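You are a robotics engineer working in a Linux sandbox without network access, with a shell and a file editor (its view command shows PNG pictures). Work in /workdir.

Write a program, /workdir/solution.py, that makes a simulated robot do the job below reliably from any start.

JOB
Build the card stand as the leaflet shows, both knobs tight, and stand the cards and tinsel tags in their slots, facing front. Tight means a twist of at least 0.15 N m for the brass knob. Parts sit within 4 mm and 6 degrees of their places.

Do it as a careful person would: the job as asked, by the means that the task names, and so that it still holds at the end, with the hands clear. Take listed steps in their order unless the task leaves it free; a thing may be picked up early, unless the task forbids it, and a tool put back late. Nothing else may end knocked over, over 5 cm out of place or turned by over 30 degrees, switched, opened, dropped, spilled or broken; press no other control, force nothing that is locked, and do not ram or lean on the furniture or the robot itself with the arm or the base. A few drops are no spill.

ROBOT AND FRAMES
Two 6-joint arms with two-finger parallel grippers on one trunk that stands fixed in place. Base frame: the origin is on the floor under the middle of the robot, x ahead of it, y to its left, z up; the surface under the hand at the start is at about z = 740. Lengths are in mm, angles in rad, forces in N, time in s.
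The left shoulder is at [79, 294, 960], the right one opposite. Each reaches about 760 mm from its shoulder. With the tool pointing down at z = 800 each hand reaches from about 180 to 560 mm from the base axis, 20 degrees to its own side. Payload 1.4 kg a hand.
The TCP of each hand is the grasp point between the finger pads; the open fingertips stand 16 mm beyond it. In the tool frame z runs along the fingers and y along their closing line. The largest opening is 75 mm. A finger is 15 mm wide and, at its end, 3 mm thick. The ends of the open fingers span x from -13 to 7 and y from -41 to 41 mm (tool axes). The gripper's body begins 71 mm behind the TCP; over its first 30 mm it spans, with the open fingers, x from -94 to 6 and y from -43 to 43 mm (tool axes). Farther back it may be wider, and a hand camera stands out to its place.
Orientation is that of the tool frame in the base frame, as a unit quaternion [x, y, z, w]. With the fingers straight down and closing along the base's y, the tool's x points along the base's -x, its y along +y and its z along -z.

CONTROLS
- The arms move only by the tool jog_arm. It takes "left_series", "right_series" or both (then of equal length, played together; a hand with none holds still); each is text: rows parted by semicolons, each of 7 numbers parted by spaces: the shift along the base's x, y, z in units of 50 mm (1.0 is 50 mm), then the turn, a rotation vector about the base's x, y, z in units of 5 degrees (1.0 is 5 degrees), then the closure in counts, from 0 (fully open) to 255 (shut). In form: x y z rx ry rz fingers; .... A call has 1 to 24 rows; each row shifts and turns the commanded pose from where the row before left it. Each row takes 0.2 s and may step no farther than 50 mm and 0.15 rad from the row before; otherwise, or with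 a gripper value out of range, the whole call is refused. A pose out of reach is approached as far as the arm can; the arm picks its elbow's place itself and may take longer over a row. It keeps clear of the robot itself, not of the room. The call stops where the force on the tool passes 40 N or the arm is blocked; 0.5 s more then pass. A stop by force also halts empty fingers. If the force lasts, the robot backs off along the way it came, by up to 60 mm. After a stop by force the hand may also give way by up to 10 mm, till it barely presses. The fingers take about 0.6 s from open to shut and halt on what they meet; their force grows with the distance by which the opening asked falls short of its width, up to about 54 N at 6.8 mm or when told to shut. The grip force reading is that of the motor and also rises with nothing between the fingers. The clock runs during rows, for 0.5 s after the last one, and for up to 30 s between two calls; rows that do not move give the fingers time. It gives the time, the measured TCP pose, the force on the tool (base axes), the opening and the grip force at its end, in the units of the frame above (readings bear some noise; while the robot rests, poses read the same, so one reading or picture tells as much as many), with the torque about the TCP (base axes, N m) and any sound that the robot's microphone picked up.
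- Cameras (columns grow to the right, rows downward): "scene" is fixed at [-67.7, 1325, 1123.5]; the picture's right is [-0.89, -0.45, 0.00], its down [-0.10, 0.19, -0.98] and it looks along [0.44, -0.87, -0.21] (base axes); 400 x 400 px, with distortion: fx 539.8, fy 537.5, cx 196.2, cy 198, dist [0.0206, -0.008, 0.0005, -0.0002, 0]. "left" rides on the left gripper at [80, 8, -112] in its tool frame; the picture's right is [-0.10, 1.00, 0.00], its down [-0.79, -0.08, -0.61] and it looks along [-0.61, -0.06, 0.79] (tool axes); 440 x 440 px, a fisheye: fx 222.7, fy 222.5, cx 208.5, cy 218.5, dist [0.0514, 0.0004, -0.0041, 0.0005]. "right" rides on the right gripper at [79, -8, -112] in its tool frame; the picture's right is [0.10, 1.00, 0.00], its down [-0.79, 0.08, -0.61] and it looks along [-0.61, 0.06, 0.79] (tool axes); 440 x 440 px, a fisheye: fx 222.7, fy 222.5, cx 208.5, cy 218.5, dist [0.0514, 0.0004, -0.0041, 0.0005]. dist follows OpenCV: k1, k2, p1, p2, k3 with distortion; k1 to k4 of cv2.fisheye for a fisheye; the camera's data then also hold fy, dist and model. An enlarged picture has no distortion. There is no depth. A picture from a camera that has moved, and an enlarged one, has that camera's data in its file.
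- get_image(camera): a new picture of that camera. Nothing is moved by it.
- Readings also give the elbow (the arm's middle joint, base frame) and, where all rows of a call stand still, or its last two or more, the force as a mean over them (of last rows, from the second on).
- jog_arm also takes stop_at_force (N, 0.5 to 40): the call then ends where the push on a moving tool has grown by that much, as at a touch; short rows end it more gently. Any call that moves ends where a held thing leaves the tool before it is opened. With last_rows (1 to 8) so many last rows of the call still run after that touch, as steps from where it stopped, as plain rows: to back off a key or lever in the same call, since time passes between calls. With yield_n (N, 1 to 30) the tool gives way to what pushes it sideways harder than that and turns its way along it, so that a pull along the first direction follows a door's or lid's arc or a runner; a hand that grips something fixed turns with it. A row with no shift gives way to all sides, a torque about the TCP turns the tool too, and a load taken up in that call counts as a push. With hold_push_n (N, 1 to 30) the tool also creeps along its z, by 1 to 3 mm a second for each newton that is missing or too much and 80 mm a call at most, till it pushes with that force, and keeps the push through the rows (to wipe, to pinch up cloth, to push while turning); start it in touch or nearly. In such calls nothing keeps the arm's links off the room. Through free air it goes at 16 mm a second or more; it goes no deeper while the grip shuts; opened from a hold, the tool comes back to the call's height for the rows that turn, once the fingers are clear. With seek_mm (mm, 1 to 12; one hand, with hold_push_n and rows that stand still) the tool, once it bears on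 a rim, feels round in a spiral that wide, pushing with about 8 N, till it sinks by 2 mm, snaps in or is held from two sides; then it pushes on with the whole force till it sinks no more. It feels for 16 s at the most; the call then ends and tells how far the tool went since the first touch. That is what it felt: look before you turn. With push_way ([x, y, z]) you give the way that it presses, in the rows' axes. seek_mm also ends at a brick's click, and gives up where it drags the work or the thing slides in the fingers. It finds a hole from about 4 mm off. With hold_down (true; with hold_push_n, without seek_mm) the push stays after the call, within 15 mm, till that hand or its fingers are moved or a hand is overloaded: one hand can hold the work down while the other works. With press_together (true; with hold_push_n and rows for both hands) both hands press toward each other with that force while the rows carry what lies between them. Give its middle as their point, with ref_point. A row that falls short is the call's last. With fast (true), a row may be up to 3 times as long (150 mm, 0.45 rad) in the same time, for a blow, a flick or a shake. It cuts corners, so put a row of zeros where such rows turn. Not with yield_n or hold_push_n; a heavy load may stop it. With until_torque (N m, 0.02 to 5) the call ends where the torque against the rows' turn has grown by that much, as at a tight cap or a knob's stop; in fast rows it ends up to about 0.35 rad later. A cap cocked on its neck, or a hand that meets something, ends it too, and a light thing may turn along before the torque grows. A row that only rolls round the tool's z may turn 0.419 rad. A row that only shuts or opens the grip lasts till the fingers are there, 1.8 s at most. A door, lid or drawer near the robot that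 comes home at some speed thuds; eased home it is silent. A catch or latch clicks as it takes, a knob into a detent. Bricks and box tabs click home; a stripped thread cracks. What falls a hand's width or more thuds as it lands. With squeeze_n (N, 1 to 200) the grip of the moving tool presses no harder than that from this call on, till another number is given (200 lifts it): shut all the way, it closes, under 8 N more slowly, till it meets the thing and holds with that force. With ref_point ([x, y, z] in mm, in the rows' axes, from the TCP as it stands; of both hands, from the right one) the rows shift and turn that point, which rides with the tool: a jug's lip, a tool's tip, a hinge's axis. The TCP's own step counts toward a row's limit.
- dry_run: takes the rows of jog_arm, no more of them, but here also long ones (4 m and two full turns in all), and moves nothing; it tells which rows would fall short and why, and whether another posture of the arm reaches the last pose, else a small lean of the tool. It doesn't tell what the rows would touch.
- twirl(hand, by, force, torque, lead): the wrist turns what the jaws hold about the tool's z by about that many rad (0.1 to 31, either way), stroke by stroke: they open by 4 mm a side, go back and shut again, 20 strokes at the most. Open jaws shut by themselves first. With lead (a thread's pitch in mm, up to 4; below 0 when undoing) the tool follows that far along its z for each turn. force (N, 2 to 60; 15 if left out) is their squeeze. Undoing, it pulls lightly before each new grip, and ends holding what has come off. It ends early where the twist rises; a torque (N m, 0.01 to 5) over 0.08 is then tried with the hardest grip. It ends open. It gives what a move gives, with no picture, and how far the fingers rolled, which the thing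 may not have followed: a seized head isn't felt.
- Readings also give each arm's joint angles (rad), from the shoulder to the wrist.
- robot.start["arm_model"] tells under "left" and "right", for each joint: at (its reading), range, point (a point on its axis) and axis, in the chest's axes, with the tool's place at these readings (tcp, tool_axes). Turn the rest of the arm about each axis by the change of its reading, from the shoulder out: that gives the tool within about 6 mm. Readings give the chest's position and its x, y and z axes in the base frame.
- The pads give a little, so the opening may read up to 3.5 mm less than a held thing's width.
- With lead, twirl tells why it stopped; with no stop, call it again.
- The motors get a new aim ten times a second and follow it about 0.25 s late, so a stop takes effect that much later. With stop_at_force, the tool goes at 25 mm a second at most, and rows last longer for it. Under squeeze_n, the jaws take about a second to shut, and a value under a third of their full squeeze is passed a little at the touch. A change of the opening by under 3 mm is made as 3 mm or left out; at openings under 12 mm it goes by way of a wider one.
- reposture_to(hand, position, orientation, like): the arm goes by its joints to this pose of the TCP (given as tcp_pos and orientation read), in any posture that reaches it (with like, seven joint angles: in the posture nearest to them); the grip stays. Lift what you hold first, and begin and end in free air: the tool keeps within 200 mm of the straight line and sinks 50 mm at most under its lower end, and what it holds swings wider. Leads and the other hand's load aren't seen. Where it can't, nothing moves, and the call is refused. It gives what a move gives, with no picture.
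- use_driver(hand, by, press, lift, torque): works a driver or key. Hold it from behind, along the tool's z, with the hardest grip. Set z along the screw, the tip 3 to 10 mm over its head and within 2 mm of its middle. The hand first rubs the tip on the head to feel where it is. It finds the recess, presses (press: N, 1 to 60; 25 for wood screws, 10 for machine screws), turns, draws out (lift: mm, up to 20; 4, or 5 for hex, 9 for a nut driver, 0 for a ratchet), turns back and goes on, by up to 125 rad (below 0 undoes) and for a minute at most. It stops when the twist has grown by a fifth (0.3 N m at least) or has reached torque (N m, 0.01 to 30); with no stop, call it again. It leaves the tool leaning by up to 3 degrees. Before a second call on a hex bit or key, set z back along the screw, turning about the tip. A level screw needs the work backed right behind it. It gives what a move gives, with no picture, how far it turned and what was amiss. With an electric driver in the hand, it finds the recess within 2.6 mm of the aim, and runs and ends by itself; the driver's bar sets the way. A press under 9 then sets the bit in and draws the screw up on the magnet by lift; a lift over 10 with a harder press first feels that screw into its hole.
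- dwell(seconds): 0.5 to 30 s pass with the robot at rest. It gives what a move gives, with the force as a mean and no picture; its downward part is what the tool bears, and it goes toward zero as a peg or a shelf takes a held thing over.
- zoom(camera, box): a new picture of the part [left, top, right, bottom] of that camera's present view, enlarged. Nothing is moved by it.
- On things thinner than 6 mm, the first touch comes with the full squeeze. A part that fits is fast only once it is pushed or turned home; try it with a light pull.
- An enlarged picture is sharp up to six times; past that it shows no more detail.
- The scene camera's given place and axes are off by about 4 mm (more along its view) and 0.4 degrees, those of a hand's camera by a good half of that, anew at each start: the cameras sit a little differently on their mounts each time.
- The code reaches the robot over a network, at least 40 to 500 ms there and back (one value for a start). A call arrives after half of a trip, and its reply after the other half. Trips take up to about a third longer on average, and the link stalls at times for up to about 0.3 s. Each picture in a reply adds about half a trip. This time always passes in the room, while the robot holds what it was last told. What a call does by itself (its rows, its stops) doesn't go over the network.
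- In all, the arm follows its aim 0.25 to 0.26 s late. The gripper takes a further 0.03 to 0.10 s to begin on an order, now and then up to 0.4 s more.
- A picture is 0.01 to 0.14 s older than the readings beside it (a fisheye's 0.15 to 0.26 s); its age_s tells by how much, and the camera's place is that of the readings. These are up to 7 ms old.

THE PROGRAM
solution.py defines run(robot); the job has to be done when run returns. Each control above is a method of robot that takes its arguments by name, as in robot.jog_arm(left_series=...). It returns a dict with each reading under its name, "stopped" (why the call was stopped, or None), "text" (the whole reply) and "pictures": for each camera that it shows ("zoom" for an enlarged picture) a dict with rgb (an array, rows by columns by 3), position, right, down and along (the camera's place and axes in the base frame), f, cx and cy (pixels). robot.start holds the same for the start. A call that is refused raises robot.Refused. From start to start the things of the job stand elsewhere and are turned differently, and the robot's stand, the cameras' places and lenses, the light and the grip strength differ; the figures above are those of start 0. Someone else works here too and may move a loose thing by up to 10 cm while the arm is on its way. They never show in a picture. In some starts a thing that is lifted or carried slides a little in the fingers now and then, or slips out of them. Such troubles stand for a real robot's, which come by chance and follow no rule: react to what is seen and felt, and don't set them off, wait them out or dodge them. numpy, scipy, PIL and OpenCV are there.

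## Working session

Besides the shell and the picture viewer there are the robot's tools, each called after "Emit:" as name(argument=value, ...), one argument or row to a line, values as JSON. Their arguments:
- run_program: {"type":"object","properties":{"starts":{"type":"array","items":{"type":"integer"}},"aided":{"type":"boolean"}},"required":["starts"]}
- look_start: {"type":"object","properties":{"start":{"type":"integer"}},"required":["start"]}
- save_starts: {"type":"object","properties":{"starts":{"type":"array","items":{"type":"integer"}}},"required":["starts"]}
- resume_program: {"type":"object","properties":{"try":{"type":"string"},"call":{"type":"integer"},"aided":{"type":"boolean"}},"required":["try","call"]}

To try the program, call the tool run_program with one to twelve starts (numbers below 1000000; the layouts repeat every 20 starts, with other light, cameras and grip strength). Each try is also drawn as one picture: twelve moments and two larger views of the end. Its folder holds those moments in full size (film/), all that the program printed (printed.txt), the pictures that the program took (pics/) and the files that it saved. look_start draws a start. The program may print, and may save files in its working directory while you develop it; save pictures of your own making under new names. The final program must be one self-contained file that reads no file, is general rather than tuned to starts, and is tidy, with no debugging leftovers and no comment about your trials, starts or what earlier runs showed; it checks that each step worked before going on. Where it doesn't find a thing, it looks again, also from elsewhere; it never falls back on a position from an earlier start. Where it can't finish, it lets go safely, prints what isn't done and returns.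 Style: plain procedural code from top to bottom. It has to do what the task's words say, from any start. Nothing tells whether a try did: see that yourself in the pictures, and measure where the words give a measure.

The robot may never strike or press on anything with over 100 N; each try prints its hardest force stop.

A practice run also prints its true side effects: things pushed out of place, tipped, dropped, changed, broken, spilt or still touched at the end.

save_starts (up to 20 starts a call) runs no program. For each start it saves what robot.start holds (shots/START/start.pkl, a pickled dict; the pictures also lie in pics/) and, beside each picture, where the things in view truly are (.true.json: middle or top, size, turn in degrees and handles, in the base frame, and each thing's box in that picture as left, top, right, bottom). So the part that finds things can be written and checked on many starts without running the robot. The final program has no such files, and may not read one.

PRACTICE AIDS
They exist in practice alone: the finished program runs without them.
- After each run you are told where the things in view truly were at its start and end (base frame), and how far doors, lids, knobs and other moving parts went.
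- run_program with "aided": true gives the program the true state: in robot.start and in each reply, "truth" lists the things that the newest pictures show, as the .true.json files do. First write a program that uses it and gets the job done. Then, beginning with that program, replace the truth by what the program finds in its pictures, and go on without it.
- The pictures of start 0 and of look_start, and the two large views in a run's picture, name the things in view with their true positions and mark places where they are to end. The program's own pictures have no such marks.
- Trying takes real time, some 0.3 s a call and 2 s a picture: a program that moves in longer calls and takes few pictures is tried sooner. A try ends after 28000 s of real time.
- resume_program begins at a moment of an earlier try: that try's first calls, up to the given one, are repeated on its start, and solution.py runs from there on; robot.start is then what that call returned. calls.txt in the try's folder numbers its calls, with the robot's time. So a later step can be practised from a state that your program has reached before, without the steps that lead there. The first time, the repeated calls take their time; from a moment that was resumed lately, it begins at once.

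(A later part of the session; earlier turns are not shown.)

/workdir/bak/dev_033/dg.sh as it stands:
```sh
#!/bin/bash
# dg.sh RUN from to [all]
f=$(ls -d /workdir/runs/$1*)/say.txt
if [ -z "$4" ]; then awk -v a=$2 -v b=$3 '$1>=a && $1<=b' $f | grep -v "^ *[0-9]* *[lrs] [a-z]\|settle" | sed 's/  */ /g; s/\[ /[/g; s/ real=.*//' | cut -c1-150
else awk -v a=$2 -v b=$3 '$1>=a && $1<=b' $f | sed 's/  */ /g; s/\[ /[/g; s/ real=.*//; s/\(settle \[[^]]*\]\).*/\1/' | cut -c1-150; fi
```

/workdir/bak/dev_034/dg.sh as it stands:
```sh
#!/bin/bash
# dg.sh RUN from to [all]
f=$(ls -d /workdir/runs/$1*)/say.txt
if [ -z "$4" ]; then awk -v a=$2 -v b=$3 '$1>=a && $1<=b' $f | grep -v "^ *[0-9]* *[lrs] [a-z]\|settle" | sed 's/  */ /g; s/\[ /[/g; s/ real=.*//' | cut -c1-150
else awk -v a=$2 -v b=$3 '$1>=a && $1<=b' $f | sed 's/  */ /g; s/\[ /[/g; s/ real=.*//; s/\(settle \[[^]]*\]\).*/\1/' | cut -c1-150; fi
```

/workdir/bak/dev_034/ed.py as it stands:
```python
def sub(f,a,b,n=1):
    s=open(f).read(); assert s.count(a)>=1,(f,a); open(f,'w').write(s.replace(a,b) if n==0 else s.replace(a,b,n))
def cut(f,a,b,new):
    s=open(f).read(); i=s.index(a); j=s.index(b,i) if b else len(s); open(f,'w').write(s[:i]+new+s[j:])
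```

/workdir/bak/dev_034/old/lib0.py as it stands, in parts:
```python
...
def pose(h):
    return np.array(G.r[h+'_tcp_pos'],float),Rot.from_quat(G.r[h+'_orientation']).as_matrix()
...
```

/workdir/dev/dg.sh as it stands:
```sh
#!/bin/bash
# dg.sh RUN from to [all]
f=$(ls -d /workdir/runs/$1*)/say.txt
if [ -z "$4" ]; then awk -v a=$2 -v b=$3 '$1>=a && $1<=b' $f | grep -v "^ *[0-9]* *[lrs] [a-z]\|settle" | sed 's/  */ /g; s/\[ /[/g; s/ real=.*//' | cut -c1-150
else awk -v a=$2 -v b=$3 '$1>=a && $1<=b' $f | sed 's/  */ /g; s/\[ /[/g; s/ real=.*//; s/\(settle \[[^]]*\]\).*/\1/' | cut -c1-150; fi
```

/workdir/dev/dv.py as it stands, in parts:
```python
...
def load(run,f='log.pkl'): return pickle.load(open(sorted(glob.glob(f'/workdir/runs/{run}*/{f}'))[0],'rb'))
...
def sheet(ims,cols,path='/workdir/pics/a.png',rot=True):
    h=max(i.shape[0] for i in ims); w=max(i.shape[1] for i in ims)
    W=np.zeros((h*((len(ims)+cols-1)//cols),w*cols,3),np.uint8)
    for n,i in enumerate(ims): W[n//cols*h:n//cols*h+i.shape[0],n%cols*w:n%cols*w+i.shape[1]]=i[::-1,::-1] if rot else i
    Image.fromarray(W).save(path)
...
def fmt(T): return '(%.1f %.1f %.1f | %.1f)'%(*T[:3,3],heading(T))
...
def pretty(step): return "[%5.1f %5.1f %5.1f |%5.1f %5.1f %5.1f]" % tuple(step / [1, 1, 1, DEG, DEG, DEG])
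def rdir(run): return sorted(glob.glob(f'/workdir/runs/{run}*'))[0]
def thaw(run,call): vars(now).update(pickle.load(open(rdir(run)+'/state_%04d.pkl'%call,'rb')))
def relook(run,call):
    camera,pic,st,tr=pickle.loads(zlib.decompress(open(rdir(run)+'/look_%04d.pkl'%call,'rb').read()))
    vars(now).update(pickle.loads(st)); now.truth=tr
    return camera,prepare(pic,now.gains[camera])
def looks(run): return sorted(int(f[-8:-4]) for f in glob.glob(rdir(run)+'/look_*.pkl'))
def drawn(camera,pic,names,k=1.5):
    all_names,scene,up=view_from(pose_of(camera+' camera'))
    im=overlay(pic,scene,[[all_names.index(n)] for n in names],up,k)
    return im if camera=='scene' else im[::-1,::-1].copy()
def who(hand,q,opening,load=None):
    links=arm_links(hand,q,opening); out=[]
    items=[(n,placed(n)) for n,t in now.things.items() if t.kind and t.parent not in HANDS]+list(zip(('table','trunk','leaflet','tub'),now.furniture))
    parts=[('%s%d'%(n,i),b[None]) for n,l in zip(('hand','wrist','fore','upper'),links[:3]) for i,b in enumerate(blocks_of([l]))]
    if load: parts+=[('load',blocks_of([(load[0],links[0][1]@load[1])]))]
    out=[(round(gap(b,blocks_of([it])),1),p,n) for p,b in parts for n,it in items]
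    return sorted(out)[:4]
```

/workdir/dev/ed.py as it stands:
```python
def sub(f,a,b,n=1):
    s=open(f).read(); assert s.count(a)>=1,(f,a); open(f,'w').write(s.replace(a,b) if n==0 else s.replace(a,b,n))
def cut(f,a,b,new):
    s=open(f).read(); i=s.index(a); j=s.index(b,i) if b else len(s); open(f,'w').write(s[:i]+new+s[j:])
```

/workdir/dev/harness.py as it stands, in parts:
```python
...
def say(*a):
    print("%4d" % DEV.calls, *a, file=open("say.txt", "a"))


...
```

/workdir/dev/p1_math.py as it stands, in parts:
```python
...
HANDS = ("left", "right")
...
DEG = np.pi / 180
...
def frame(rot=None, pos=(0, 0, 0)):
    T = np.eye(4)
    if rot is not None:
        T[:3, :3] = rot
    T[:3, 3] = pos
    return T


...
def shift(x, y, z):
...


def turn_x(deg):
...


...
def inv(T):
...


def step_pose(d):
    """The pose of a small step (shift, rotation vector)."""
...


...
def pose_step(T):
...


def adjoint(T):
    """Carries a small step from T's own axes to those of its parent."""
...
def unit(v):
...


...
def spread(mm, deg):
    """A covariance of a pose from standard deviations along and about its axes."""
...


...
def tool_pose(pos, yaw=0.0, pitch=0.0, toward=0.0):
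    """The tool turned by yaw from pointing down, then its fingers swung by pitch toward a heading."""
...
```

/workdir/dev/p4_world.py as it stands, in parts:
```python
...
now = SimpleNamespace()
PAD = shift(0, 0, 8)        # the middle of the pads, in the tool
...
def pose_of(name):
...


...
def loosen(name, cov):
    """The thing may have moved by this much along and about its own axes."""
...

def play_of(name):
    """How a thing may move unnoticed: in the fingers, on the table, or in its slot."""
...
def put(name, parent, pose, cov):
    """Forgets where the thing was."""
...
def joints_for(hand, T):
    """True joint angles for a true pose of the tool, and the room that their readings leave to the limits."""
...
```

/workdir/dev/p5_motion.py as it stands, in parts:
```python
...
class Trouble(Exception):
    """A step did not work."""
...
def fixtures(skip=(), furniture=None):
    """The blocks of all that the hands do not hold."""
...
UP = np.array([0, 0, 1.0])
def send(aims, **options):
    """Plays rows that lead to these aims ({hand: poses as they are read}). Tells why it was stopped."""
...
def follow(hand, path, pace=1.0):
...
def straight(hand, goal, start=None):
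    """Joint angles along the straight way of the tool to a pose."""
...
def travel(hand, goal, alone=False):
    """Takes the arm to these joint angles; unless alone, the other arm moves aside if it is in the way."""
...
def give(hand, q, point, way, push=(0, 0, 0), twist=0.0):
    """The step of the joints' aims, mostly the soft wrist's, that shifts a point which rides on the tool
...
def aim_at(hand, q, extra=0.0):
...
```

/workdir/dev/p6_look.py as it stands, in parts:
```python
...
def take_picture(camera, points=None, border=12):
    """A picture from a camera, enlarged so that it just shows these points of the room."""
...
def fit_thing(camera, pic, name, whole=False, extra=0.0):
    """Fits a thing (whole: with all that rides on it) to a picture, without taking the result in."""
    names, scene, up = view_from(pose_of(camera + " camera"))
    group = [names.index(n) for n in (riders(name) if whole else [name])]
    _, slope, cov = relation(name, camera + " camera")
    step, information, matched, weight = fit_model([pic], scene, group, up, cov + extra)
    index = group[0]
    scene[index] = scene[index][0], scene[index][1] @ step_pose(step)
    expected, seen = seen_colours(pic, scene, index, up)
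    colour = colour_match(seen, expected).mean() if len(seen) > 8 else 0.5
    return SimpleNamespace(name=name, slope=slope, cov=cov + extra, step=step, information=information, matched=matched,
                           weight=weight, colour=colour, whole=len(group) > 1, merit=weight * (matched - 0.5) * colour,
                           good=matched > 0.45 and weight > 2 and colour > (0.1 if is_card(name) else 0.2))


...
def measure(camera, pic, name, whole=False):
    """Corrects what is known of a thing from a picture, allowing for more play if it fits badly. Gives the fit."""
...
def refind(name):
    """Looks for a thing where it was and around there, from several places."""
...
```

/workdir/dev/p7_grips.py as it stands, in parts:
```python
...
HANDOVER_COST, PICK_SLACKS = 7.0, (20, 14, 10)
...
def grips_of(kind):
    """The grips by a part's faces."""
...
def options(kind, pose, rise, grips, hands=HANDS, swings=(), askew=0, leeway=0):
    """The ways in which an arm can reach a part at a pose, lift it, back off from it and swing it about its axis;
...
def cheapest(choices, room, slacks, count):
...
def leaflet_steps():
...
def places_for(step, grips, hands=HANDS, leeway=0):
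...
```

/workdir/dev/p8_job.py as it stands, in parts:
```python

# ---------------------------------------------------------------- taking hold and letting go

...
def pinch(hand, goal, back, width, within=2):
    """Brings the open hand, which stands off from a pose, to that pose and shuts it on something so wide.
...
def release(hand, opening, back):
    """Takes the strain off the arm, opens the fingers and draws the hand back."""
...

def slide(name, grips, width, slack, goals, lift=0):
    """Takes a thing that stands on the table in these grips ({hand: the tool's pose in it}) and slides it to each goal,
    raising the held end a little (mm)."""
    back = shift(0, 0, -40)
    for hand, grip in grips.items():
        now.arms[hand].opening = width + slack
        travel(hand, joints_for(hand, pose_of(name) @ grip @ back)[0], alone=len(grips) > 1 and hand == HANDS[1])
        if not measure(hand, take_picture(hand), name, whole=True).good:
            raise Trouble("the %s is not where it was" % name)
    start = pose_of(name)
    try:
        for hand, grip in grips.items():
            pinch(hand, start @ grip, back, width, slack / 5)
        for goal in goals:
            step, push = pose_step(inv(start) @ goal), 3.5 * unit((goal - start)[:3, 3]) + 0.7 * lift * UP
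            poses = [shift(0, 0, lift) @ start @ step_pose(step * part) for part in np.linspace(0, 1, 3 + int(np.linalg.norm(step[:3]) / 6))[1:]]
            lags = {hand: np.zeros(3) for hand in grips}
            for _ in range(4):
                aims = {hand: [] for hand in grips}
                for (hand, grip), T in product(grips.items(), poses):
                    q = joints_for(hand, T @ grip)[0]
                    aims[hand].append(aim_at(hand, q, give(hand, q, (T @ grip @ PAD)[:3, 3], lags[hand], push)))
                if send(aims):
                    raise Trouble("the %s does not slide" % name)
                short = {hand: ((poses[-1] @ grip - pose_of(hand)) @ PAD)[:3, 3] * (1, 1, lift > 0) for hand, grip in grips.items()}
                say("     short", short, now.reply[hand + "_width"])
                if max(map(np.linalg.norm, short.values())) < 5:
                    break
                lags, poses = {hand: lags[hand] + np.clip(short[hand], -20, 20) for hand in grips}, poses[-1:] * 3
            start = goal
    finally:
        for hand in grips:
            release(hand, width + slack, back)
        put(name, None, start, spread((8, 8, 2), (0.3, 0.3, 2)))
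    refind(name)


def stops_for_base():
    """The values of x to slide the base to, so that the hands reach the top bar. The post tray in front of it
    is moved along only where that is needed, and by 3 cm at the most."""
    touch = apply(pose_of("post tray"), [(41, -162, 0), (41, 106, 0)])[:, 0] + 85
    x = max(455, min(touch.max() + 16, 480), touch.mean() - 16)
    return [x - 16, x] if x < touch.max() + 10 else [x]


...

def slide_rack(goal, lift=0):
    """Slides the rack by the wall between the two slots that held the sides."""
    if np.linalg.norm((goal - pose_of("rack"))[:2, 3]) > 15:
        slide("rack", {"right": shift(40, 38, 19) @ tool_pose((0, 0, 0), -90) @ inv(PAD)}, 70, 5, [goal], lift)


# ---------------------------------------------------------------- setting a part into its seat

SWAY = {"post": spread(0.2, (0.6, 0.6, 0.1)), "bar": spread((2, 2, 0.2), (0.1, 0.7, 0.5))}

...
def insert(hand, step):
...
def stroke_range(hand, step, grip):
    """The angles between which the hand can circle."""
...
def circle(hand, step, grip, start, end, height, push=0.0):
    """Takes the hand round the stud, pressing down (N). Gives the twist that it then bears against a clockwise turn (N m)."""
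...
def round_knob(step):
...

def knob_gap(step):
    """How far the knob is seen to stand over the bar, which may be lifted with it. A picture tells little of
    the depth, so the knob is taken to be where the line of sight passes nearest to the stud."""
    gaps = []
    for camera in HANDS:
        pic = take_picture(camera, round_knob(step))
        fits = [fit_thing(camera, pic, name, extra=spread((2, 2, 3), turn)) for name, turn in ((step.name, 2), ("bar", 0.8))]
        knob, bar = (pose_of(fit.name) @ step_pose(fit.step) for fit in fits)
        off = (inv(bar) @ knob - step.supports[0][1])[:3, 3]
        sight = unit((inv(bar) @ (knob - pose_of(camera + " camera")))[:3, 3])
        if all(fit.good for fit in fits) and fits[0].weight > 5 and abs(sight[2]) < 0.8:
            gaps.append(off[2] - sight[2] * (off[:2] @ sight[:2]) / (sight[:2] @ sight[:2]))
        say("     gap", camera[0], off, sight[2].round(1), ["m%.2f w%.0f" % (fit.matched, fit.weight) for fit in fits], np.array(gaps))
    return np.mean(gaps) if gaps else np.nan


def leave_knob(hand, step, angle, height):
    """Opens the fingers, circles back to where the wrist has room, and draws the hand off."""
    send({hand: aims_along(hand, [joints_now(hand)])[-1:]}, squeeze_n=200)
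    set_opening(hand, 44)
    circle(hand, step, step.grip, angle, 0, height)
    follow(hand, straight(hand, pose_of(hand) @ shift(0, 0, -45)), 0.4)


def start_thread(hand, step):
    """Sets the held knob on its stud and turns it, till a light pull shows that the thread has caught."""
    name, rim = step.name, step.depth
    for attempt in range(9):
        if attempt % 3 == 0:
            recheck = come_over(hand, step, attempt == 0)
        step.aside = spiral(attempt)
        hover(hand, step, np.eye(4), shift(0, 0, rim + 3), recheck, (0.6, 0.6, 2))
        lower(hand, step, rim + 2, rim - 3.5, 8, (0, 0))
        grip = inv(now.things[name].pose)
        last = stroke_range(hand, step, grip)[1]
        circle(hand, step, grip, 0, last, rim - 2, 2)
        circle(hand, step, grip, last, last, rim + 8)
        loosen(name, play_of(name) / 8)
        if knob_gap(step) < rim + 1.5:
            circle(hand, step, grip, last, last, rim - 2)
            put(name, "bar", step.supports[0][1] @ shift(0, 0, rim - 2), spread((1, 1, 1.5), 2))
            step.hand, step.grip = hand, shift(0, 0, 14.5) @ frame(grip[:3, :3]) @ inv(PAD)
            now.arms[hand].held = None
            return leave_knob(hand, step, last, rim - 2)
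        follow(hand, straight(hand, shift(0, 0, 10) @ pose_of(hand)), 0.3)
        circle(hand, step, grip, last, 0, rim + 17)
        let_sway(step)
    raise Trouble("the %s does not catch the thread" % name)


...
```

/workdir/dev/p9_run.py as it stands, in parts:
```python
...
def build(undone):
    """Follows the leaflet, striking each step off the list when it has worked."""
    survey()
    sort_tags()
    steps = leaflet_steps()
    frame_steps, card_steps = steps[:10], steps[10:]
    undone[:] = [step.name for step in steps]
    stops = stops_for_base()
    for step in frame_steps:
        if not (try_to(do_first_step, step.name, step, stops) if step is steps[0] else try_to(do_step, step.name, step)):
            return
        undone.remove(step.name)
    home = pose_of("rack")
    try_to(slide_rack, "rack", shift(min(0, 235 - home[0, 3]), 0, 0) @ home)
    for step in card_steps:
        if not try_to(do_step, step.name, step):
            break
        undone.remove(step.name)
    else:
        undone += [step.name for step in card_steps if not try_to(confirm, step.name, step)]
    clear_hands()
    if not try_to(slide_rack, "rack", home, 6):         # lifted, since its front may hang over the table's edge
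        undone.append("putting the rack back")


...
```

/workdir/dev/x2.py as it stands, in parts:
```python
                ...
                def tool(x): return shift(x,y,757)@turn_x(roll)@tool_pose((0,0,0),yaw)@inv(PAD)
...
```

```bash
cd /workdir/dev; cat > /tmp/q.py <<'E'
import glob,re
for r in sorted(glob.glob('/workdir/runs/034*')):
    L=open(r+'/say.txt').read().split('\n'); out=[]; mode=None
    for i,l in enumerate(L):
        if '== do_step knob' in l: mode='s'; out.append('\n   K'+l.split()[4]+':')
        elif '== tighten' in l: mode='t'; out.append('TIGHTEN')
        elif '== do_step' in l: mode=None
        elif mode and ' gap r' in l and (mode=='s' or out[-1]=='TIGHTEN'):
            g=re.findall(r"\[([^\[\]]*)\]$",l)[0]; ms=re.findall(r"m(\d\.\d\d)",L[i-1]+l)
            out.append('%s[%s](bar %s %s)'%(l.split()[0],' '.join(g.split()),ms[1] if len(ms)>3 else '?',ms[-1]))
        elif mode and 'TROUBLE' in l and 'find' not in l and 'no grip' not in l: out.append('T:'+l[20:50])
    print(r[-7:],' '.join(out).replace('\n   K0: \n   K0:','').replace('\n   K1: \n   K1:',''))
E
python3 /tmp/q.py; grep -n "TROUBLE" ../runs/034_start83/say.txt | sed -n 2p
```

```text
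start80 
   K0: 334[12.9 17.3](bar 0.84 0.84) 347[9.5 11.4](bar 0.71 0.63) T:stopped in row 11 (left hand): 
   K0:
start81 
start82 
   K0: 316[14.4 17.5](bar 0.90 0.81) 328[16.2 18.5](bar 0.86 0.81) 341[12.8 19.3](bar 0.75 0.81) 358[5.4 6.](bar 0.76 0.62) TIGHTEN 375[6.2 5.5](bar 0.81 0.78) 
   K1: 542[6.5 6.6](bar 0.87 0.77) TIGHTEN 556[7.3 6.4](bar 0.84 0.82)
start83 
   K0: 455[8.7 6.](bar 0.68 0.72) TIGHTEN 469[5.9 6.](bar 0.56 0.77) 
   K1: 611[9.1 9.3](bar 0.78 0.86) TIGHTEN 625[](bar 0.82 0.81) T:the knob 1 is not on its stud  
   K1:
start84 
   K0: 415[16.7 15.1](bar 0.72 0.73) 426[21.2 20.5](bar 0.72 0.73) 439[20.9 18.8](bar 0.70 0.76) 455[5.8 5.6](bar 0.89 0.83) TIGHTEN 471[6.3 6.](bar 0.70 0.82) 
   K1: 600[6.4 6.5](bar 0.76 0.90) TIGHTEN 615[6.6 6.](bar 0.80 0.81)
start85 
   K0: 326[15.3 16.9](bar 0.92 0.91) 339[5.2 7.6](bar 0.98 0.79) TIGHTEN 354[7.7 6.7](bar 0.67 0.73) 
   K1: 487[5.9 6.2](bar 0.85 0.90) TIGHTEN 501[5.9 5.9](bar 0.75 0.86)
start86 
   K0: 355[13.1 16.1](bar 0.83 0.71) 368[19.1 20.](bar 0.87 0.67) 379[6.2 7.4](bar 0.87 0.58) TIGHTEN 394[6.8 5.6](bar 0.80 0.83) 
   K1: 553[14.7 14.](bar 0.91 1.00) 567[8. 5.9](bar 0.80 1.00) TIGHTEN 582[5.8 6.1](bar 0.82 0.87)
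start87 
731: 632 TROUBLE knob 1 the knob 1 is not on its stud
```

```bash
cd /workdir/dev; ./dg.sh 034_start83 598 634 | cut -c1-110; cat > /tmp/q.py <<'E'
exec(open('/workdir/dev/dv.py').read())
ims=[]
for run,c,name in [('034_start80',346,'knob 0'),('034_start80',347,'knob 0'),('034_start80',333,'knob 0'),('034_start80',334,'knob 0'),('034_start83',610,'knob 1'),('034_start83',611,'knob 1'),('034_start83',624,'knob 1'),('034_start83',625,'knob 1')]:
    cam,pic=relook(run,c); im=drawn(cam,pic,[name,'bar'],1); im=cv2.resize(im,(300,300),interpolation=cv2.INTER_AREA); ims.append(im)
sheet(ims,4,rot=False)
E
python3 /tmp/q.py
```

```text
 602 doubt 0.6371541530861334
 602 doubt 0.6371541530861334
 607 glide [-0.3 0.2 9.1 | 0.1 -0.3 0.1] [9.1 9.1] [4.3, 0.4, 2.3]
 608 circle -90 [-3.4 3. 7.9] ang -88.8 j6 0.06 0.05 23.7 
 609 circle -90 [-3.6 2.2 11.1] ang -89.5 j6 0.02 0.06 23.7 
 610 gap l [-4.9 3. 10.5] -0.3 ['m0.85 w10', 'm0.78 w33'] [9.1]
 611 gap r [-5.7 1.8 11.1] -0.3 ['m0.88 w15', 'm0.86 w17'] [9.1 9.3]
 612 circle -90 [0.8 4.1 8.8] ang -89.8 j6 0.00 0.05 23.7 
 615 circle 0 [1.2 -1.3 8.4] ang -0.4 j6 -0.02 -0.05 43.7 
 616 == tighten knob 1 t=1303
 616 range 10 -90 [0.2 0.7 -0.7]
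 623 circle 10 [2.7 -2.1 1.5] ang 9.1 j6 -0.08 -0.06 43.7 
 624 gap l [-0.2 2.3 7.5] -0.3 ['m0.14 w15', 'm0.82 w32'] []
 625 gap r [1.2 -2.1 3.6] -0.3 ['m0.24 w16', 'm0.81 w34'] []
 631 circle 0 [-0.7 1.6 2.4] ang 0.5 j6 0.00 0.07 43.7 
 632 TROUBLE knob 1 the knob 1 is not on its stud
 632 refind knob 1
```

View /workdir/pics/a.png

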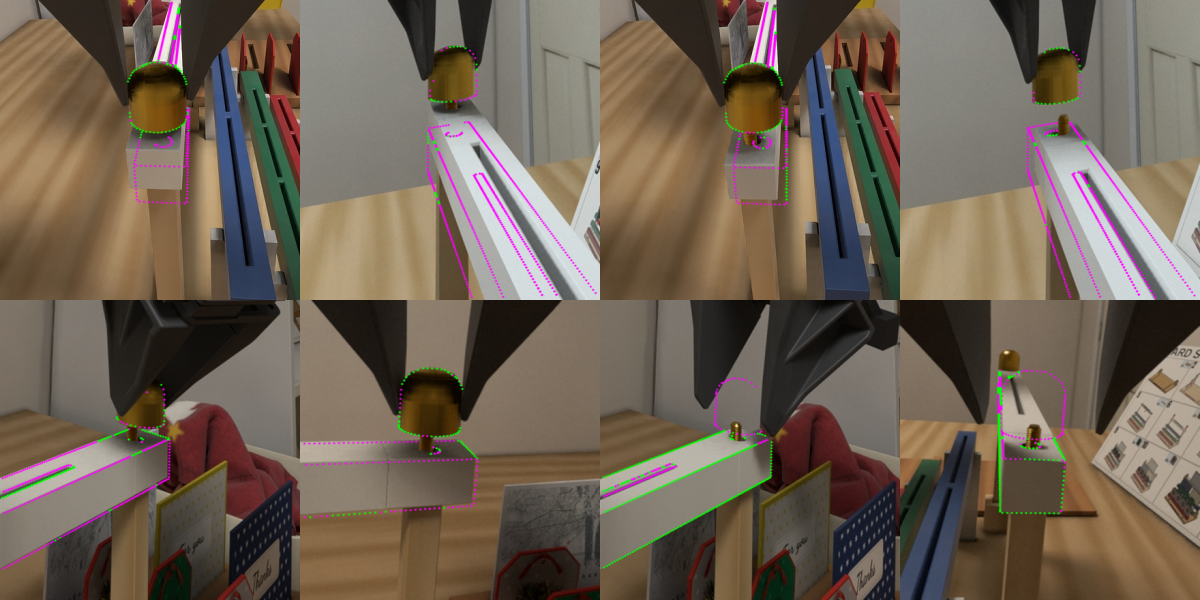

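```bash
cd /workdir/dev; cat > /tmp/q.py <<'E'
exec(open('/workdir/dev/dv.py').read())
import re
def gap1(cam,pic,name,y,mode):
    seat=shift(0,y,20); far=shift(0,-y,0); P=now.things['bar'].pose.copy()
    k=fit_thing(cam,pic,name,extra=spread((2,2,3),2)); knob=pose_of(name)@step_pose(k.step)
    res=[]
    lifts={'old':[0],'wide':[0],'multi':[0,5,10,15]}[mode]
    for lift in lifts:
        now.things['bar'].pose=P@far@turn_x(np.degrees(lift/(2*y)))@inv(far)
        A=adjoint(far); extra=spread((2,2,3),0.8)+(A@spread(0,(1.6,0,0))@A.T if mode=='wide' else 0)
        f=fit_thing(cam,pic,'bar',extra=extra); res.append((f.merit,f.matched,pose_of('bar')@step_pose(f.step)))
    now.things['bar'].pose=P
    _,m,bar=max(res,key=lambda r:r[0])
    off=(inv(bar)@knob-seat)[:3,3]; sight=unit((inv(bar)@(knob-pose_of(cam+' camera')))[:3,3])
    return '%4.1f(%.2f)'%(off[2]-sight[2]*(off[:2]@sight[:2])/(sight[:2]@sight[:2]),m), (inv(seat)@inv(pose_of('bar'))@knob)[2,3]
for r in sorted(glob.glob('/workdir/runs/034*')):
    run=r.split('/')[-1]; mode=None
    for l in open(r+'/say.txt'):
        if '== do_step knob' in l: mode='s'; name='knob '+l.split()[4]
        elif '==' in l: mode=None
        elif mode and ' gap ' in l:
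            c=int(l.split()[0]); cam,pic=relook(run,c); y=148 if name[-1]=='0' else -148
            o=[gap1(cam,pic,name,y,m) for m in ('old','wide','multi')]
            print(run[-2:],c,name[-1],cam[0],'rise %4.1f'%o[0][1],*[x[0] for x in o],end=' | ' if cam=='left' else '\n')
E
python3 /tmp/q.py
```

```text
80 333 0 l rise 15.7 12.9(0.84) 12.9(0.84) 12.9(0.84) | 80 334 0 r rise 15.8 17.3(0.84) 17.4(0.83) 17.3(0.85)
80 346 0 l rise 16.6  9.5(0.71)  9.4(0.71)  5.4(0.89) | 80 347 0 r rise 17.2 11.4(0.63)  8.2(0.72)  6.0(0.73)
82 315 0 l rise 16.7 14.4(0.90) 14.4(0.90) 14.4(0.90) | 82 316 0 r rise 16.5 17.5(0.81) 17.5(0.81) 17.5(0.81)
82 327 0 l rise 18.1 16.2(0.86) 16.2(0.87) 16.2(0.86) | 82 328 0 r rise 17.1 18.5(0.81) 18.5(0.81) 18.5(0.81)
82 340 0 l rise 17.6 12.8(0.75) 10.8(0.74) 12.7(0.75) | 82 341 0 r rise 18.4 19.3(0.81) 19.3(0.81) 19.3(0.81)
82 357 0 l rise 12.3  5.4(0.76)  5.4(0.74)  5.4(0.78) | 82 358 0 r rise 11.8  6.0(0.62)  6.0(0.63)  6.0(0.62)
82 541 1 l rise  8.6  6.5(0.87)  6.5(0.87)  6.5(0.87) | 82 542 1 r rise  9.9  6.6(0.77)  6.6(0.83)  6.6(0.83)
83 454 0 l rise 10.8  8.7(0.68)  8.7(0.68)  5.2(0.95) | 83 455 0 r rise 10.1  6.0(0.72)  6.0(0.73)  6.1(0.80)
83 610 1 l rise 10.0  9.1(0.78)  9.1(0.78)  9.1(0.78) | 83 611 1 r rise 11.2  9.3(0.86)  9.3(0.86)  9.3(0.90)
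84 414 0 l rise 14.1 16.7(0.72) 16.7(0.73) 12.0(0.89) | 84 415 0 r rise 14.4 15.1(0.73) 15.0(0.72) 15.0(0.74)
84 425 0 l rise 19.1 21.2(0.72) 16.4(0.95) 16.4(0.95) | 84 426 0 r rise 19.2 20.5(0.73) 20.5(0.73) 20.4(0.75)
84 438 0 l rise 17.6 20.9(0.70) 21.1(0.68) 15.7(0.93) | 84 439 0 r rise 18.1 18.8(0.76) 18.8(0.76) 18.8(0.78)
84 454 0 l rise 11.0  5.8(0.89)  5.8(0.88)  5.8(0.89) | 84 455 0 r rise 10.7  5.6(0.83)  5.6(0.81)  5.6(0.86)
84 599 1 l rise 10.6  6.4(0.76)  6.3(0.77)  6.4(0.76) | 84 600 1 r rise 11.4  6.5(0.90)  6.5(0.83)  6.3(0.92)
85 325 0 l rise 16.7 15.3(0.92) 15.3(0.92) 15.3(0.92) | 85 326 0 r rise 16.6 16.9(0.91) 16.9(0.91) 16.9(0.91)
85 338 0 l rise 13.1  5.2(0.98)  5.1(0.98)  5.1(0.98) | 85 339 0 r rise 12.3  7.6(0.79)  6.7(0.78)  5.7(0.82)
85 486 1 l rise 11.7  5.9(0.85)  5.8(0.87)  5.7(0.88) | 85 487 1 r rise  9.7  6.2(0.90)  6.2(0.90)  6.2(0.90)
86 354 0 l rise 15.7 13.1(0.83) 13.1(0.83) 13.1(0.83) | 86 355 0 r rise 15.6 16.1(0.71) 16.1(0.71) 16.1(0.71)
86 367 0 l rise 18.6 19.1(0.87) 19.2(0.87) 19.0(0.90) | 86 368 0 r rise 20.1 20.0(0.67) 20.0(0.67) 20.0(0.71)
86 378 0 l rise 12.3  6.2(0.87)  6.1(0.89)  6.2(0.89) | 86 379 0 r rise 12.5  7.4(0.58)  7.4(0.58)  5.8(0.62)
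86 552 1 l rise 15.7 14.7(0.91) 14.7(0.91) 14.7(0.91) | 86 553 1 r rise 15.4 14.0(1.00) 14.1(1.00) 13.9(1.00)
86 566 1 l rise 10.5  8.0(0.80)  8.0(0.80)  8.0(0.80) | 86 567 1 r rise 11.6  5.9(1.00)  5.8(1.00)  5.8(1.00)
```

```bash
cd /workdir/dev; cat > /tmp/e.py <<'E'
import sys; sys.path.insert(0,'/workdir/dev')
from ed import *
sub('p6_look.py','''    return SimpleNamespace(name=name, slope=slope, cov=cov + extra, step=step, information=information, matched=matched,
                           weight=weight, colour=colour, whole=len(group) > 1, merit=weight * (matched - 0.5) * colour,
''','''    return SimpleNamespace(name=name, slope=slope, cov=cov + extra, step=step, pose=pose_of(name) @ step_pose(step),
                           information=information, matched=matched, weight=weight, colour=colour, whole=len(group) > 1,
                           merit=weight * (matched - 0.5) * colour,
''')
cut('p8_job.py','def knob_gap(','def leave_knob(','''def knob_gap(step, lifts=(0,)):
    """How far the knob is seen to stand over the bar, whose end it may have lifted by one of these heights.
    A picture tells little of the depth, so the knob is taken to be where the line of sight passes nearest to the stud."""
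    gaps, hole, thing = [], step.supports[0][1], now.things["bar"]
    rest, far_end = thing.pose, shift(0, -hole[1, 3], 0)
    for camera in HANDS:
        pic, fits = take_picture(camera, round_knob(step)), []
        knob = fit_thing(camera, pic, step.name, extra=spread((2, 2, 3), 2))
        for lift in lifts:
            thing.pose = rest @ far_end @ turn_x(lift / (2 * hole[1, 3]) / DEG) @ inv(far_end)
            fits.append(fit_thing(camera, pic, "bar", extra=spread((2, 2, 3), 0.8)))
        thing.pose, bar = rest, max(fits, key=lambda fit: fit.merit)
        off = (inv(bar.pose) @ knob.pose - hole)[:3, 3]
        sight = unit((inv(bar.pose) @ (knob.pose - pose_of(camera + " camera")))[:3, 3])
        if knob.good and bar.good and knob.weight > 5 and abs(sight[2]) < 0.8:
            gaps.append(off[2] - sight[2] * (off[:2] @ sight[:2]) / (sight[:2] @ sight[:2]))
        say("     gap", camera[0], off, sight[2].round(1), ["m%.2f w%.0f" % (fit.matched, fit.weight) for fit in (knob, bar)], np.array(gaps))
    return np.mean(gaps) if gaps else np.nan


''')
cut('p8_job.py','''        grip = inv(now.things[name].pose)
        last = stroke_range''','''        follow(hand, straight(hand, shift(0, 0, 10) @ pose_of(hand)), 0.3)''','''        grip = inv(now.things[name].pose)
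        step.hand, step.grip = hand, shift(0, 0, 14.5) @ frame(grip[:3, :3]) @ inv(PAD)
        last = stroke_range(hand, step, grip)[1]
        circle(hand, step, grip, 0, last, rim - 2, 2)
        loosen(name, play_of(name) / 8)
        for height in (rim + 8, rim + 13):
            circle(hand, step, grip, last, last, height)
            gap = knob_gap(step, (0, 5, 10, 15))
            if abs(gap - rim - 1.5) > 2:
                break
        if gap < rim + 1.5:
            circle(hand, step, grip, last, last, rim - 2)
            put(name, "bar", step.supports[0][1] @ shift(0, 0, rim - 2), spread((1, 1, 1.5), 2))
            now.arms[hand].held = None
            return leave_knob(hand, step, last, rim - 2)
''')
E
python3 /tmp/e.py; for s in 82 84 86; do echo S$s; grep -n "slide rack\|short\|TROUBLE rack\|STOPPED" ../runs/034_start$s/say.txt | sed 's/  */ /g; s/array//g' | awk '/slide rack/{p=1} p' | head -14 | cut -c1-150; done
```

```text
S82
679: 684 slide rack [([ 235. , -435.4])]
683: 691 short {'right': ([-3.1, -0. , 0. ])} 70.0
817: 777 slide rack [([ 394. , -435.4])]
823: 786 STOPPED stopped in row 3 (right hand): the held thing left the tool; the commanded pose is now the measured one
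824: 789 TROUBLE rack the rack does not slide
828: 791 slide rack [([ 394. , -435.4])]
832: 797 STOPPED stopped in row 14 (right hand): the held thing left the tool; the commanded pose is now the measured one
833: 800 TROUBLE rack the rack does not slide
837: 802 slide rack [([ 394. , -435.4])]
841: 808 STOPPED stopped in row 14 (right hand): the held thing left the tool; the commanded pose is now the measured one
842: 811 TROUBLE rack the rack does not slide
846: 813 slide rack [([ 394. , -435.4])]
850: 819 STOPPED stopped in row 15 (right hand): the held thing left the tool; the commanded pose is now the measured one
851: 822 TROUBLE rack the rack does not slide
S84
816: 785 slide rack [([ 235. , -343.3])]
822: 793 short {'right': ([-2.4, -1. , 0. ])} 69.9
1465:1277 slide rack [([ 341.4, -343.3])]
1469:1283 STOPPED stopped in row 18 (right hand): the force on the tool passed its limit at 40 N (the readings are from after the stop); the commanded
1470:1286 TROUBLE rack the rack does not slide
1474:1288 slide rack [([ 341.4, -343.3])]
1480:1297 TROUBLE rack the right hand does not get to its grip
1484:1299 slide rack [([ 341.4, -343.3])]
1488:1305 STOPPED stopped in row 13 (right hand): the held thing left the tool; the commanded pose is now the measured one
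1489:1308 TROUBLE rack the rack does not slide
1493:1310 slide rack [([ 341.4, -343.3])]
1500:1319 STOPPED stopped in row 14 (right hand): the force on the tool passed its limit at 40 N (the readings are from after the stop); the commanded
1501:1322 TROUBLE rack the rack does not slide
1505:1324 slide rack [([ 341.4, -343.3])]
S86
792: 824 slide rack [([ 235. , -339.2])]
797: 831 short {'right': ([-1.1, 2.1, 0. ])} 70.0
1248:1181 slide rack [([ 326.5, -339.2])]
1254:1189 STOPPED stopped in row 17 (right hand): the held thing left the tool; the commanded pose is now the measured one
1255:1192 TROUBLE rack the rack does not slide
1259:1194 slide rack [([ 326.5, -339.2])]
1264:1202 TROUBLE rack the right hand does not get to its grip
1268:1204 slide rack [([ 326.5, -339.2])]
1273:1211 STOPPED stopped in row 14 (right hand): the held thing left the tool; the commanded pose is now the measured one
1274:1214 TROUBLE rack the rack does not slide
1278:1216 slide rack [([ 326.5, -339.2])]
1282:1222 STOPPED stopped in row 14 (right hand): the held thing left the tool; the commanded pose is now the measured one
1283:1225 TROUBLE rack the rack does not slide
1287:1227 slide rack [([ 326.5, -339.2])]
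```

```bash
cd /workdir/dev; ./dg.sh 034_start82 684 694 all | head; cat > /tmp/q.py <<'E'
exec(open('/workdir/dev/dv.py').read())
ims=[]
for run,cs in (('034_start82',(693,779,790)),('034_start86',(1182,1193))):
  L=looks(run)
  for c in cs:
    c=min(L,key=lambda x:abs(x-c)); cam,pic=relook(run,c); f=measure(cam,pic,'rack',True); print(c,fmt(pose_of('rack')),pose_of('rack')[2,:3],f.matched,now.table_front)
    ims.append(cv2.resize(drawn(cam,pic,['rack'],1),(380,380),interpolation=cv2.INTER_AREA))
ims.append(cv2.resize(np.array(Image.open(sorted(glob.glob(rdir('034_start82')+'/film/*'))[-3]).convert('RGB')),(380,380)))
sheet(ims,3,rot=False)
E
python3 /tmp/q.py
```

```text
 684 slide rack [array([235. , -435.4])]
 686 r rack m0.77 w122.6 c0.81 [-0.3 2.1 0.3 | 0.4 0.3 0.1] 
 687 settle [2.1 -3.2 1.2 | 0.5 -0.0 0.1]
 688 settle [0.3 0.1 -0.1 | -0.1 0.0 -0.0]
 691 short {'right': array([-3.1, -0. , 0. ])} 70.0
 694 refind rack
696 (238.5 -435.5 737.5 | 0.9) [ 0.01 -0.    1.  ] 0.7542223471052185 324.97734879186993
779 (235.9 -436.0 738.9 | -0.1) [-0.    0.01  1.  ] 0.7249667865300493 324.97734879186993
791 (224.5 -433.6 737.7 | 0.7) [ 0.01 -0.01  1.  ] 0.4929754193849761 324.97734879186993
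1181 (238.4 -339.8 735.2 | -1.6) [ 0.03 -0.01  1.  ] 0.9437864457432397 276.0882893618251
1194 (241.6 -336.2 736.9 | 0.0) [0.03 0.   1.  ] 0.9263777829203402 276.0882893618251
```

View /workdir/pics/a.png

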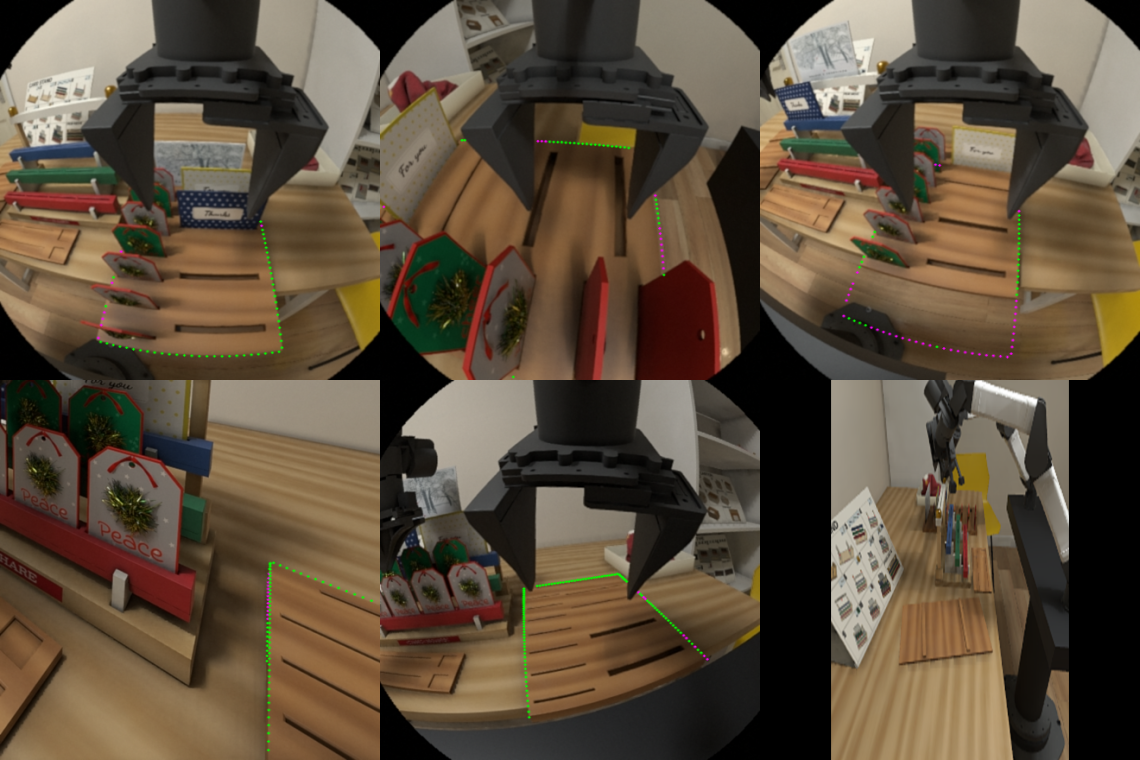

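```bash
cd /workdir/dev; cat > /tmp/q.py <<'E'
exec(open('/workdir/dev/dv.py').read())
for run,a,b in (('034_start86',1186,1190),('034_start84',1281,1283),('034_start84',1303,1305),('034_start82',784,786),('034_start82',689,691)):
  for c,n,kw,r in load(run):
    if a<=c<=b and n=='jog_arm':
        rows=np.array([[float(v) for v in x.split()] for x in kw['right_series'].split(';')])
        R=Rotation.from_quat(r['right_orientation']).as_matrix()
        print(run[-2:],c,len(rows),'cmd',rows[:,:3].sum(0)*50,'first',rows[0,:3]*50,'turn',rows[:,3:6].sum(0)*5,'pos',r['right_tcp_pos'],'z',R[:,2],'F',r['right_contact_force'],'w',r['right_width'])
E
python3 /tmp/q.py
```

```text
86 1186 10 cmd [ 1.    0.22 -0.67] first [19.89 -7.49  9.51] turn [-0.04 -0.29 -0.12] pos [278.9, -300.9, 762.8] z [ 0.    0.03 -1.  ] F [1.4, -1.1, 1.7] w 74.8
86 1187 10 cmd [0.6  0.31 0.2 ] first [19.48 -7.39 10.42] turn [-0.02 -0.12  0.07] pos [280.4, -301.3, 763.5] z [ 0.01  0.02 -1.  ] F [-0.8, -0.9, 1.5] w 74.8
86 1188 1 cmd [0. 0. 0.] first [0. 0. 0.] turn [0. 0. 0.] pos [280.6, -301.3, 763.5] z [ 0.01  0.02 -1.  ] F [-1.2, -0.4, 3.4] w 70.1
86 1189 17 cmd [145.26   1.28  26.86] first [30.86 -0.34 10.71] turn [  1.93 -10.81  -1.54] pos [415.7, -300.9, 785.1] z [ 0.16  0.05 -0.99] F [-1.6, -0.8, 0.9] w 0.0
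86 1190 1 cmd [-1.29  3.5  -5.51] first [-1.29  3.5  -5.51] turn [0.33 0.37 0.17] pos [417.8, -301.0, 784.5] z [ 0.17  0.05 -0.98] F [-0.5, -0.9, 1.4] w 0.0
84 1281 14 cmd [  0.51  -0.09 -39.16] first [ 0.24 -0.11 -6.78] turn [-0.1  -0.22  0.02] pos [281.9, -300.3, 763.1] z [ 0.    0.03 -1.  ] F [0.0, 0.6, 0.7] w 74.9
84 1282 1 cmd [0. 0. 0.] first [0. 0. 0.] turn [0. 0. 0.] pos [282.1, -300.1, 763.1] z [ 0.    0.03 -1.  ] F [-0.1, -1.2, 0.1] w 69.9
84 1283 20 cmd [158.11   0.3   28.4 ] first [30.26 -0.44 10.2 ] turn [  0.9  -11.27  -0.78] pos [329.7, -302.6, 774.9] z [-0.12  0.03 -0.99] F [1.9, 0.3, 2.8] w 0.0
84 1303 13 cmd [ -0.5    0.04 -40.94] first [ -0.3    0.07 -10.13] turn [0.1  0.14 0.06] pos [296.2, -300.6, 764.7] z [-0.02  0.02 -1.  ] F [0.6, -1.1, 1.4] w 74.9
84 1304 1 cmd [0. 0. 0.] first [0. 0. 0.] turn [0. 0. 0.] pos [296.6, -300.9, 764.6] z [-0.02  0.02 -1.  ] F [-2.3, -0.7, 2.8] w 69.9
84 1305 17 cmd [143.35   1.47  29.37] first [29.72 -0.36 10.98] turn [  1.11 -12.62  -0.18] pos [405.7, -301.6, 786.2] z [ 0.17  0.04 -0.98] F [0.9, -0.8, 0.2] w 0.0
82 784 1 cmd [0. 0. 0.] first [0. 0. 0.] turn [0. 0. 0.] pos [275.3, -396.6, 762.2] z [-0.04 -0.   -1.  ] F [-0.8, 0.0, 2.7] w 70.0
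82 785 24 cmd [180.97  -3.74  22.49] first [25.64 -3.78  7.42] turn [ -0.96 -12.11  -0.62] pos [354.9, -394.2, 765.3] z [-0.2  -0.   -0.98] F [-22.2, -0.2, 0.9] w 70.7
82 786 5 cmd [28.84  1.    2.03] first [5.78 0.2  0.4 ] turn [-0.09 -0.25  0.12] pos [455.6, -398.5, 781.5] z [ 0.12 -0.02 -0.99] F [-0.1, -0.6, -0.3] w 0.0
82 689 1 cmd [0. 0. 0.] first [0. 0. 0.] turn [0. 0. 0.] pos [431.0, -397.1, 763.7] z [-0.04 -0.02 -1.  ] F [-2.8, 0.7, 1.8] w 70.0
82 690 24 cmd [-176.85   12.37    3.93] first [-26.57   3.76   0.83] turn [ 2.6  10.59  1.63] pos [303.8, -396.3, 761.8] z [-0.05 -0.01 -1.  ] F [7.6, -0.2, -1.1] w 70.0
82 691 5 cmd [-27.32   1.44   0.6 ] first [-5.5   0.28  0.12] turn [ 0.3  -0.14 -0.02] pos [273.9, -395.6, 761.6] z [-0.05 -0.01 -1.  ] F [8.3, -0.3, -0.6] w 70.0
```

```bash
cd /workdir/dev; cat > /tmp/e.py <<'E'
import sys; sys.path.insert(0,'/workdir/dev')
from ed import *
cut('p8_job.py','def slide(','def stops_for_base(','''def slide(name, grips, width, slack, goals, lift=0):
    """Takes a thing that stands on the table in these grips ({hand: the tool's pose in it}) and slides it to each goal,
    with the held end raised by so many mm."""
    back = shift(0, 0, -40)
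    for hand, grip in grips.items():
        now.arms[hand].opening = width + slack
        travel(hand, joints_for(hand, pose_of(name) @ grip @ back)[0], alone=len(grips) > 1 and hand == HANDS[1])
        if not measure(hand, take_picture(hand), name, whole=True).good:
            raise Trouble("the %s is not where it was" % name)
    start, lags = pose_of(name), {hand: np.zeros(3) for hand in grips}
    try:
        for hand, grip in grips.items():
            pinch(hand, start @ grip, back, width, slack / 5)
        for goal in goals:
            step, push = pose_step(inv(start) @ goal), 3.5 * unit((goal - start)[:3, 3] + lift / 2 * UP)
            poses = [shift(0, 0, lift) @ start @ step_pose(step * part) for part in np.linspace(0, 1, 3 + int(np.linalg.norm(step[:3]) / 6))[1:]]
            lags = {hand: lags[hand] * UP for hand in grips}
            for _ in range(4):
                aims = {hand: [] for hand in grips}
                for (hand, grip), T in product(grips.items(), poses):
                    q = joints_for(hand, T @ grip)[0]
                    aims[hand].append(aim_at(hand, q, give(hand, q, (T @ grip @ PAD)[:3, 3], lags[hand], push)))
                if send(aims, stop_at_force=25):
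                    raise Trouble("the %s does not slide" % name)
                short = {hand: ((poses[-1] @ grip - pose_of(hand)) @ PAD)[:3, 3] * (1, 1, lift > 0) for hand, grip in grips.items()}
                say("     short", short, now.reply[hand + "_width"], now.reply[hand + "_contact_force"])
                if all(np.linalg.norm(way * (1, 1, 2)) < 5 for way in short.values()):
                    break
                lags, poses = {hand: lags[hand] + np.clip(short[hand], -20, 20) for hand in grips}, poses[-1:] * 3
            start = goal
    finally:
        for hand in grips:
            release(hand, width + slack, back)
        put(name, None, start, spread((8, 8, 2), (0.3, 0.3, 2)))
    refind(name)


''')
cut('p8_job.py','def slide_rack(','# ------','''def slide_rack(goal, lift=0):
    """Slides the rack by the wall between the two slots that held the sides. A lift comes first."""
    way = (goal - pose_of("rack"))[:2, 3]
    if np.linalg.norm(way) > 15:
        goals = [shift(*-way, 0) @ goal, goal] if lift else [goal]
        slide("rack", {"right": shift(40, 38, 19) @ tool_pose((0, 0, 0), -90) @ inv(PAD)}, 70, 5, goals, lift)


''')
sub('p9_run.py','home, 6)','home, 9)')
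E
python3 /tmp/e.py; cat > /tmp/q.py <<'E'
exec(open('/workdir/dev/dv.py').read())
c=[int(l.split()[0]) for l in open(rdir('034_start82')+'/say.txt') if 'do_step yellow' in l][0]
thaw('034_start82',c); now.whim=0
step=[s for s in leaflet_steps() if s.name=='yellow card'][0]
for n in ('base','blue rail','bar','winter card','navy card','yellow card','knob 1','post 1'): print(n,pretty(pose_step(inv(pose_of('base'))@pose_of(n))))
places=places_for(step,grips_of('yellow card')); print(len(places))
for p in places[:8]:
    print(p.hand,(p.grip.pose@PAD)[:3,3],p.tool[:3,2],p.tool[:3,0],[who(p.hand,joints_for(p.hand,T)[0],14)[0] for T in p.poses])
room=fixtures(['yellow card'])
print([ (p.hand,(p.grip.pose@PAD)[:3,3],p.tool[:3,2]) for p in cheapest(places,room,[12],5)])
picks=options('yellow card',pose_of('yellow card'),35,grips_of('yellow card')); print(len(picks),len(cheapest(picks,room,PICK_SLACKS,100)))
E
python3 /tmp/q.py
```

```text
base [  0.0   0.0   0.0 |  0.0   0.0   0.0]
blue rail [ 21.8  -1.5 110.5 | -0.1  -0.8  -0.2]
bar [ 67.5  -1.1 194.8 |  0.4  -1.1   0.3]
winter card [ 66.7  -0.8 201.4 |  0.2  -3.5  -0.7]
navy card [ 21.6  74.5 122.7 | -0.1  -3.2   0.1]
yellow card [-30.6 -362.2   7.3 | -0.6  -1.4  -1.5]
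knob 1 [ 68.3 -149.7 214.1 |  1.1  -0.4   0.3]
post 1 [ 65.0 -148.1  26.0 |  0.1  -0.3   0.2]
27
left [ 0. 35. 94.] [ 0.04 -0.87 -0.5 ] [ 0.02  0.5  -0.87] [(np.float64(-21.3), 'hand3', 'navy card'), (np.float64(2.9), 'hand0', 'winter card'), (np.float64(-11.1), 'hand3', 'navy card')]
left [ 0. 35. 94.] [ 0.03 -0.97 -0.26] [ 0.03  0.26 -0.97] [(np.float64(-21.6), 'hand3', 'navy card'), (np.float64(3.5), 'hand0', 'winter card'), (np.float64(-19.8), 'hand3', 'navy card')]
left [ 0. 56. 94.] [ 0.04 -0.87 -0.5 ] [ 0.02  0.5  -0.87] [(np.float64(-21.2), 'hand3', 'navy card'), (np.float64(3.0), 'hand0', 'winter card'), (np.float64(-11.0), 'hand3', 'navy card')]
left [ 0. 35. 94.] [ 0.02 -1.    0.  ] [ 0.04  0.   -1.  ] [(np.float64(-23.9), 'hand3', 'blue rail'), (np.float64(-23.9), 'hand3', 'blue rail'), (np.float64(-20.1), 'hand3', 'navy card')]
left [ 0. 56. 94.] [ 0.03 -0.97 -0.26] [ 0.03  0.26 -0.97] [(np.float64(-21.5), 'hand3', 'navy card'), (np.float64(3.3), 'hand3', 'navy card'), (np.float64(-19.7), 'hand3', 'navy card')]
left [ 0.  56.  75.6] [ 0.04 -0.87 -0.5 ] [ 0.02  0.5  -0.87] [(np.float64(-21.3), 'hand3', 'navy card'), (np.float64(3.2), 'hand0', 'winter card'), (np.float64(-19.5), 'hand3', 'navy card')]
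left [ 0.  56.  48.6] [ 0.04 -0.87 -0.5 ] [ 0.02  0.5  -0.87] [(np.float64(-28.4), 'hand0', 'navy card'), (np.float64(-4.4), 'hand0', 'navy card'), (np.float64(-19.7), 'hand3', 'navy card')]
left [ 0.  56.  16.2] [ 0.04 -0.87 -0.5 ] [ 0.02  0.5  -0.87] [(np.float64(-43.6), 'hand0', 'navy card'), (np.float64(-36.8), 'hand0', 'navy card'), (np.float64(-24.4), 'hand0', 'navy card')]
[]
128 92
```

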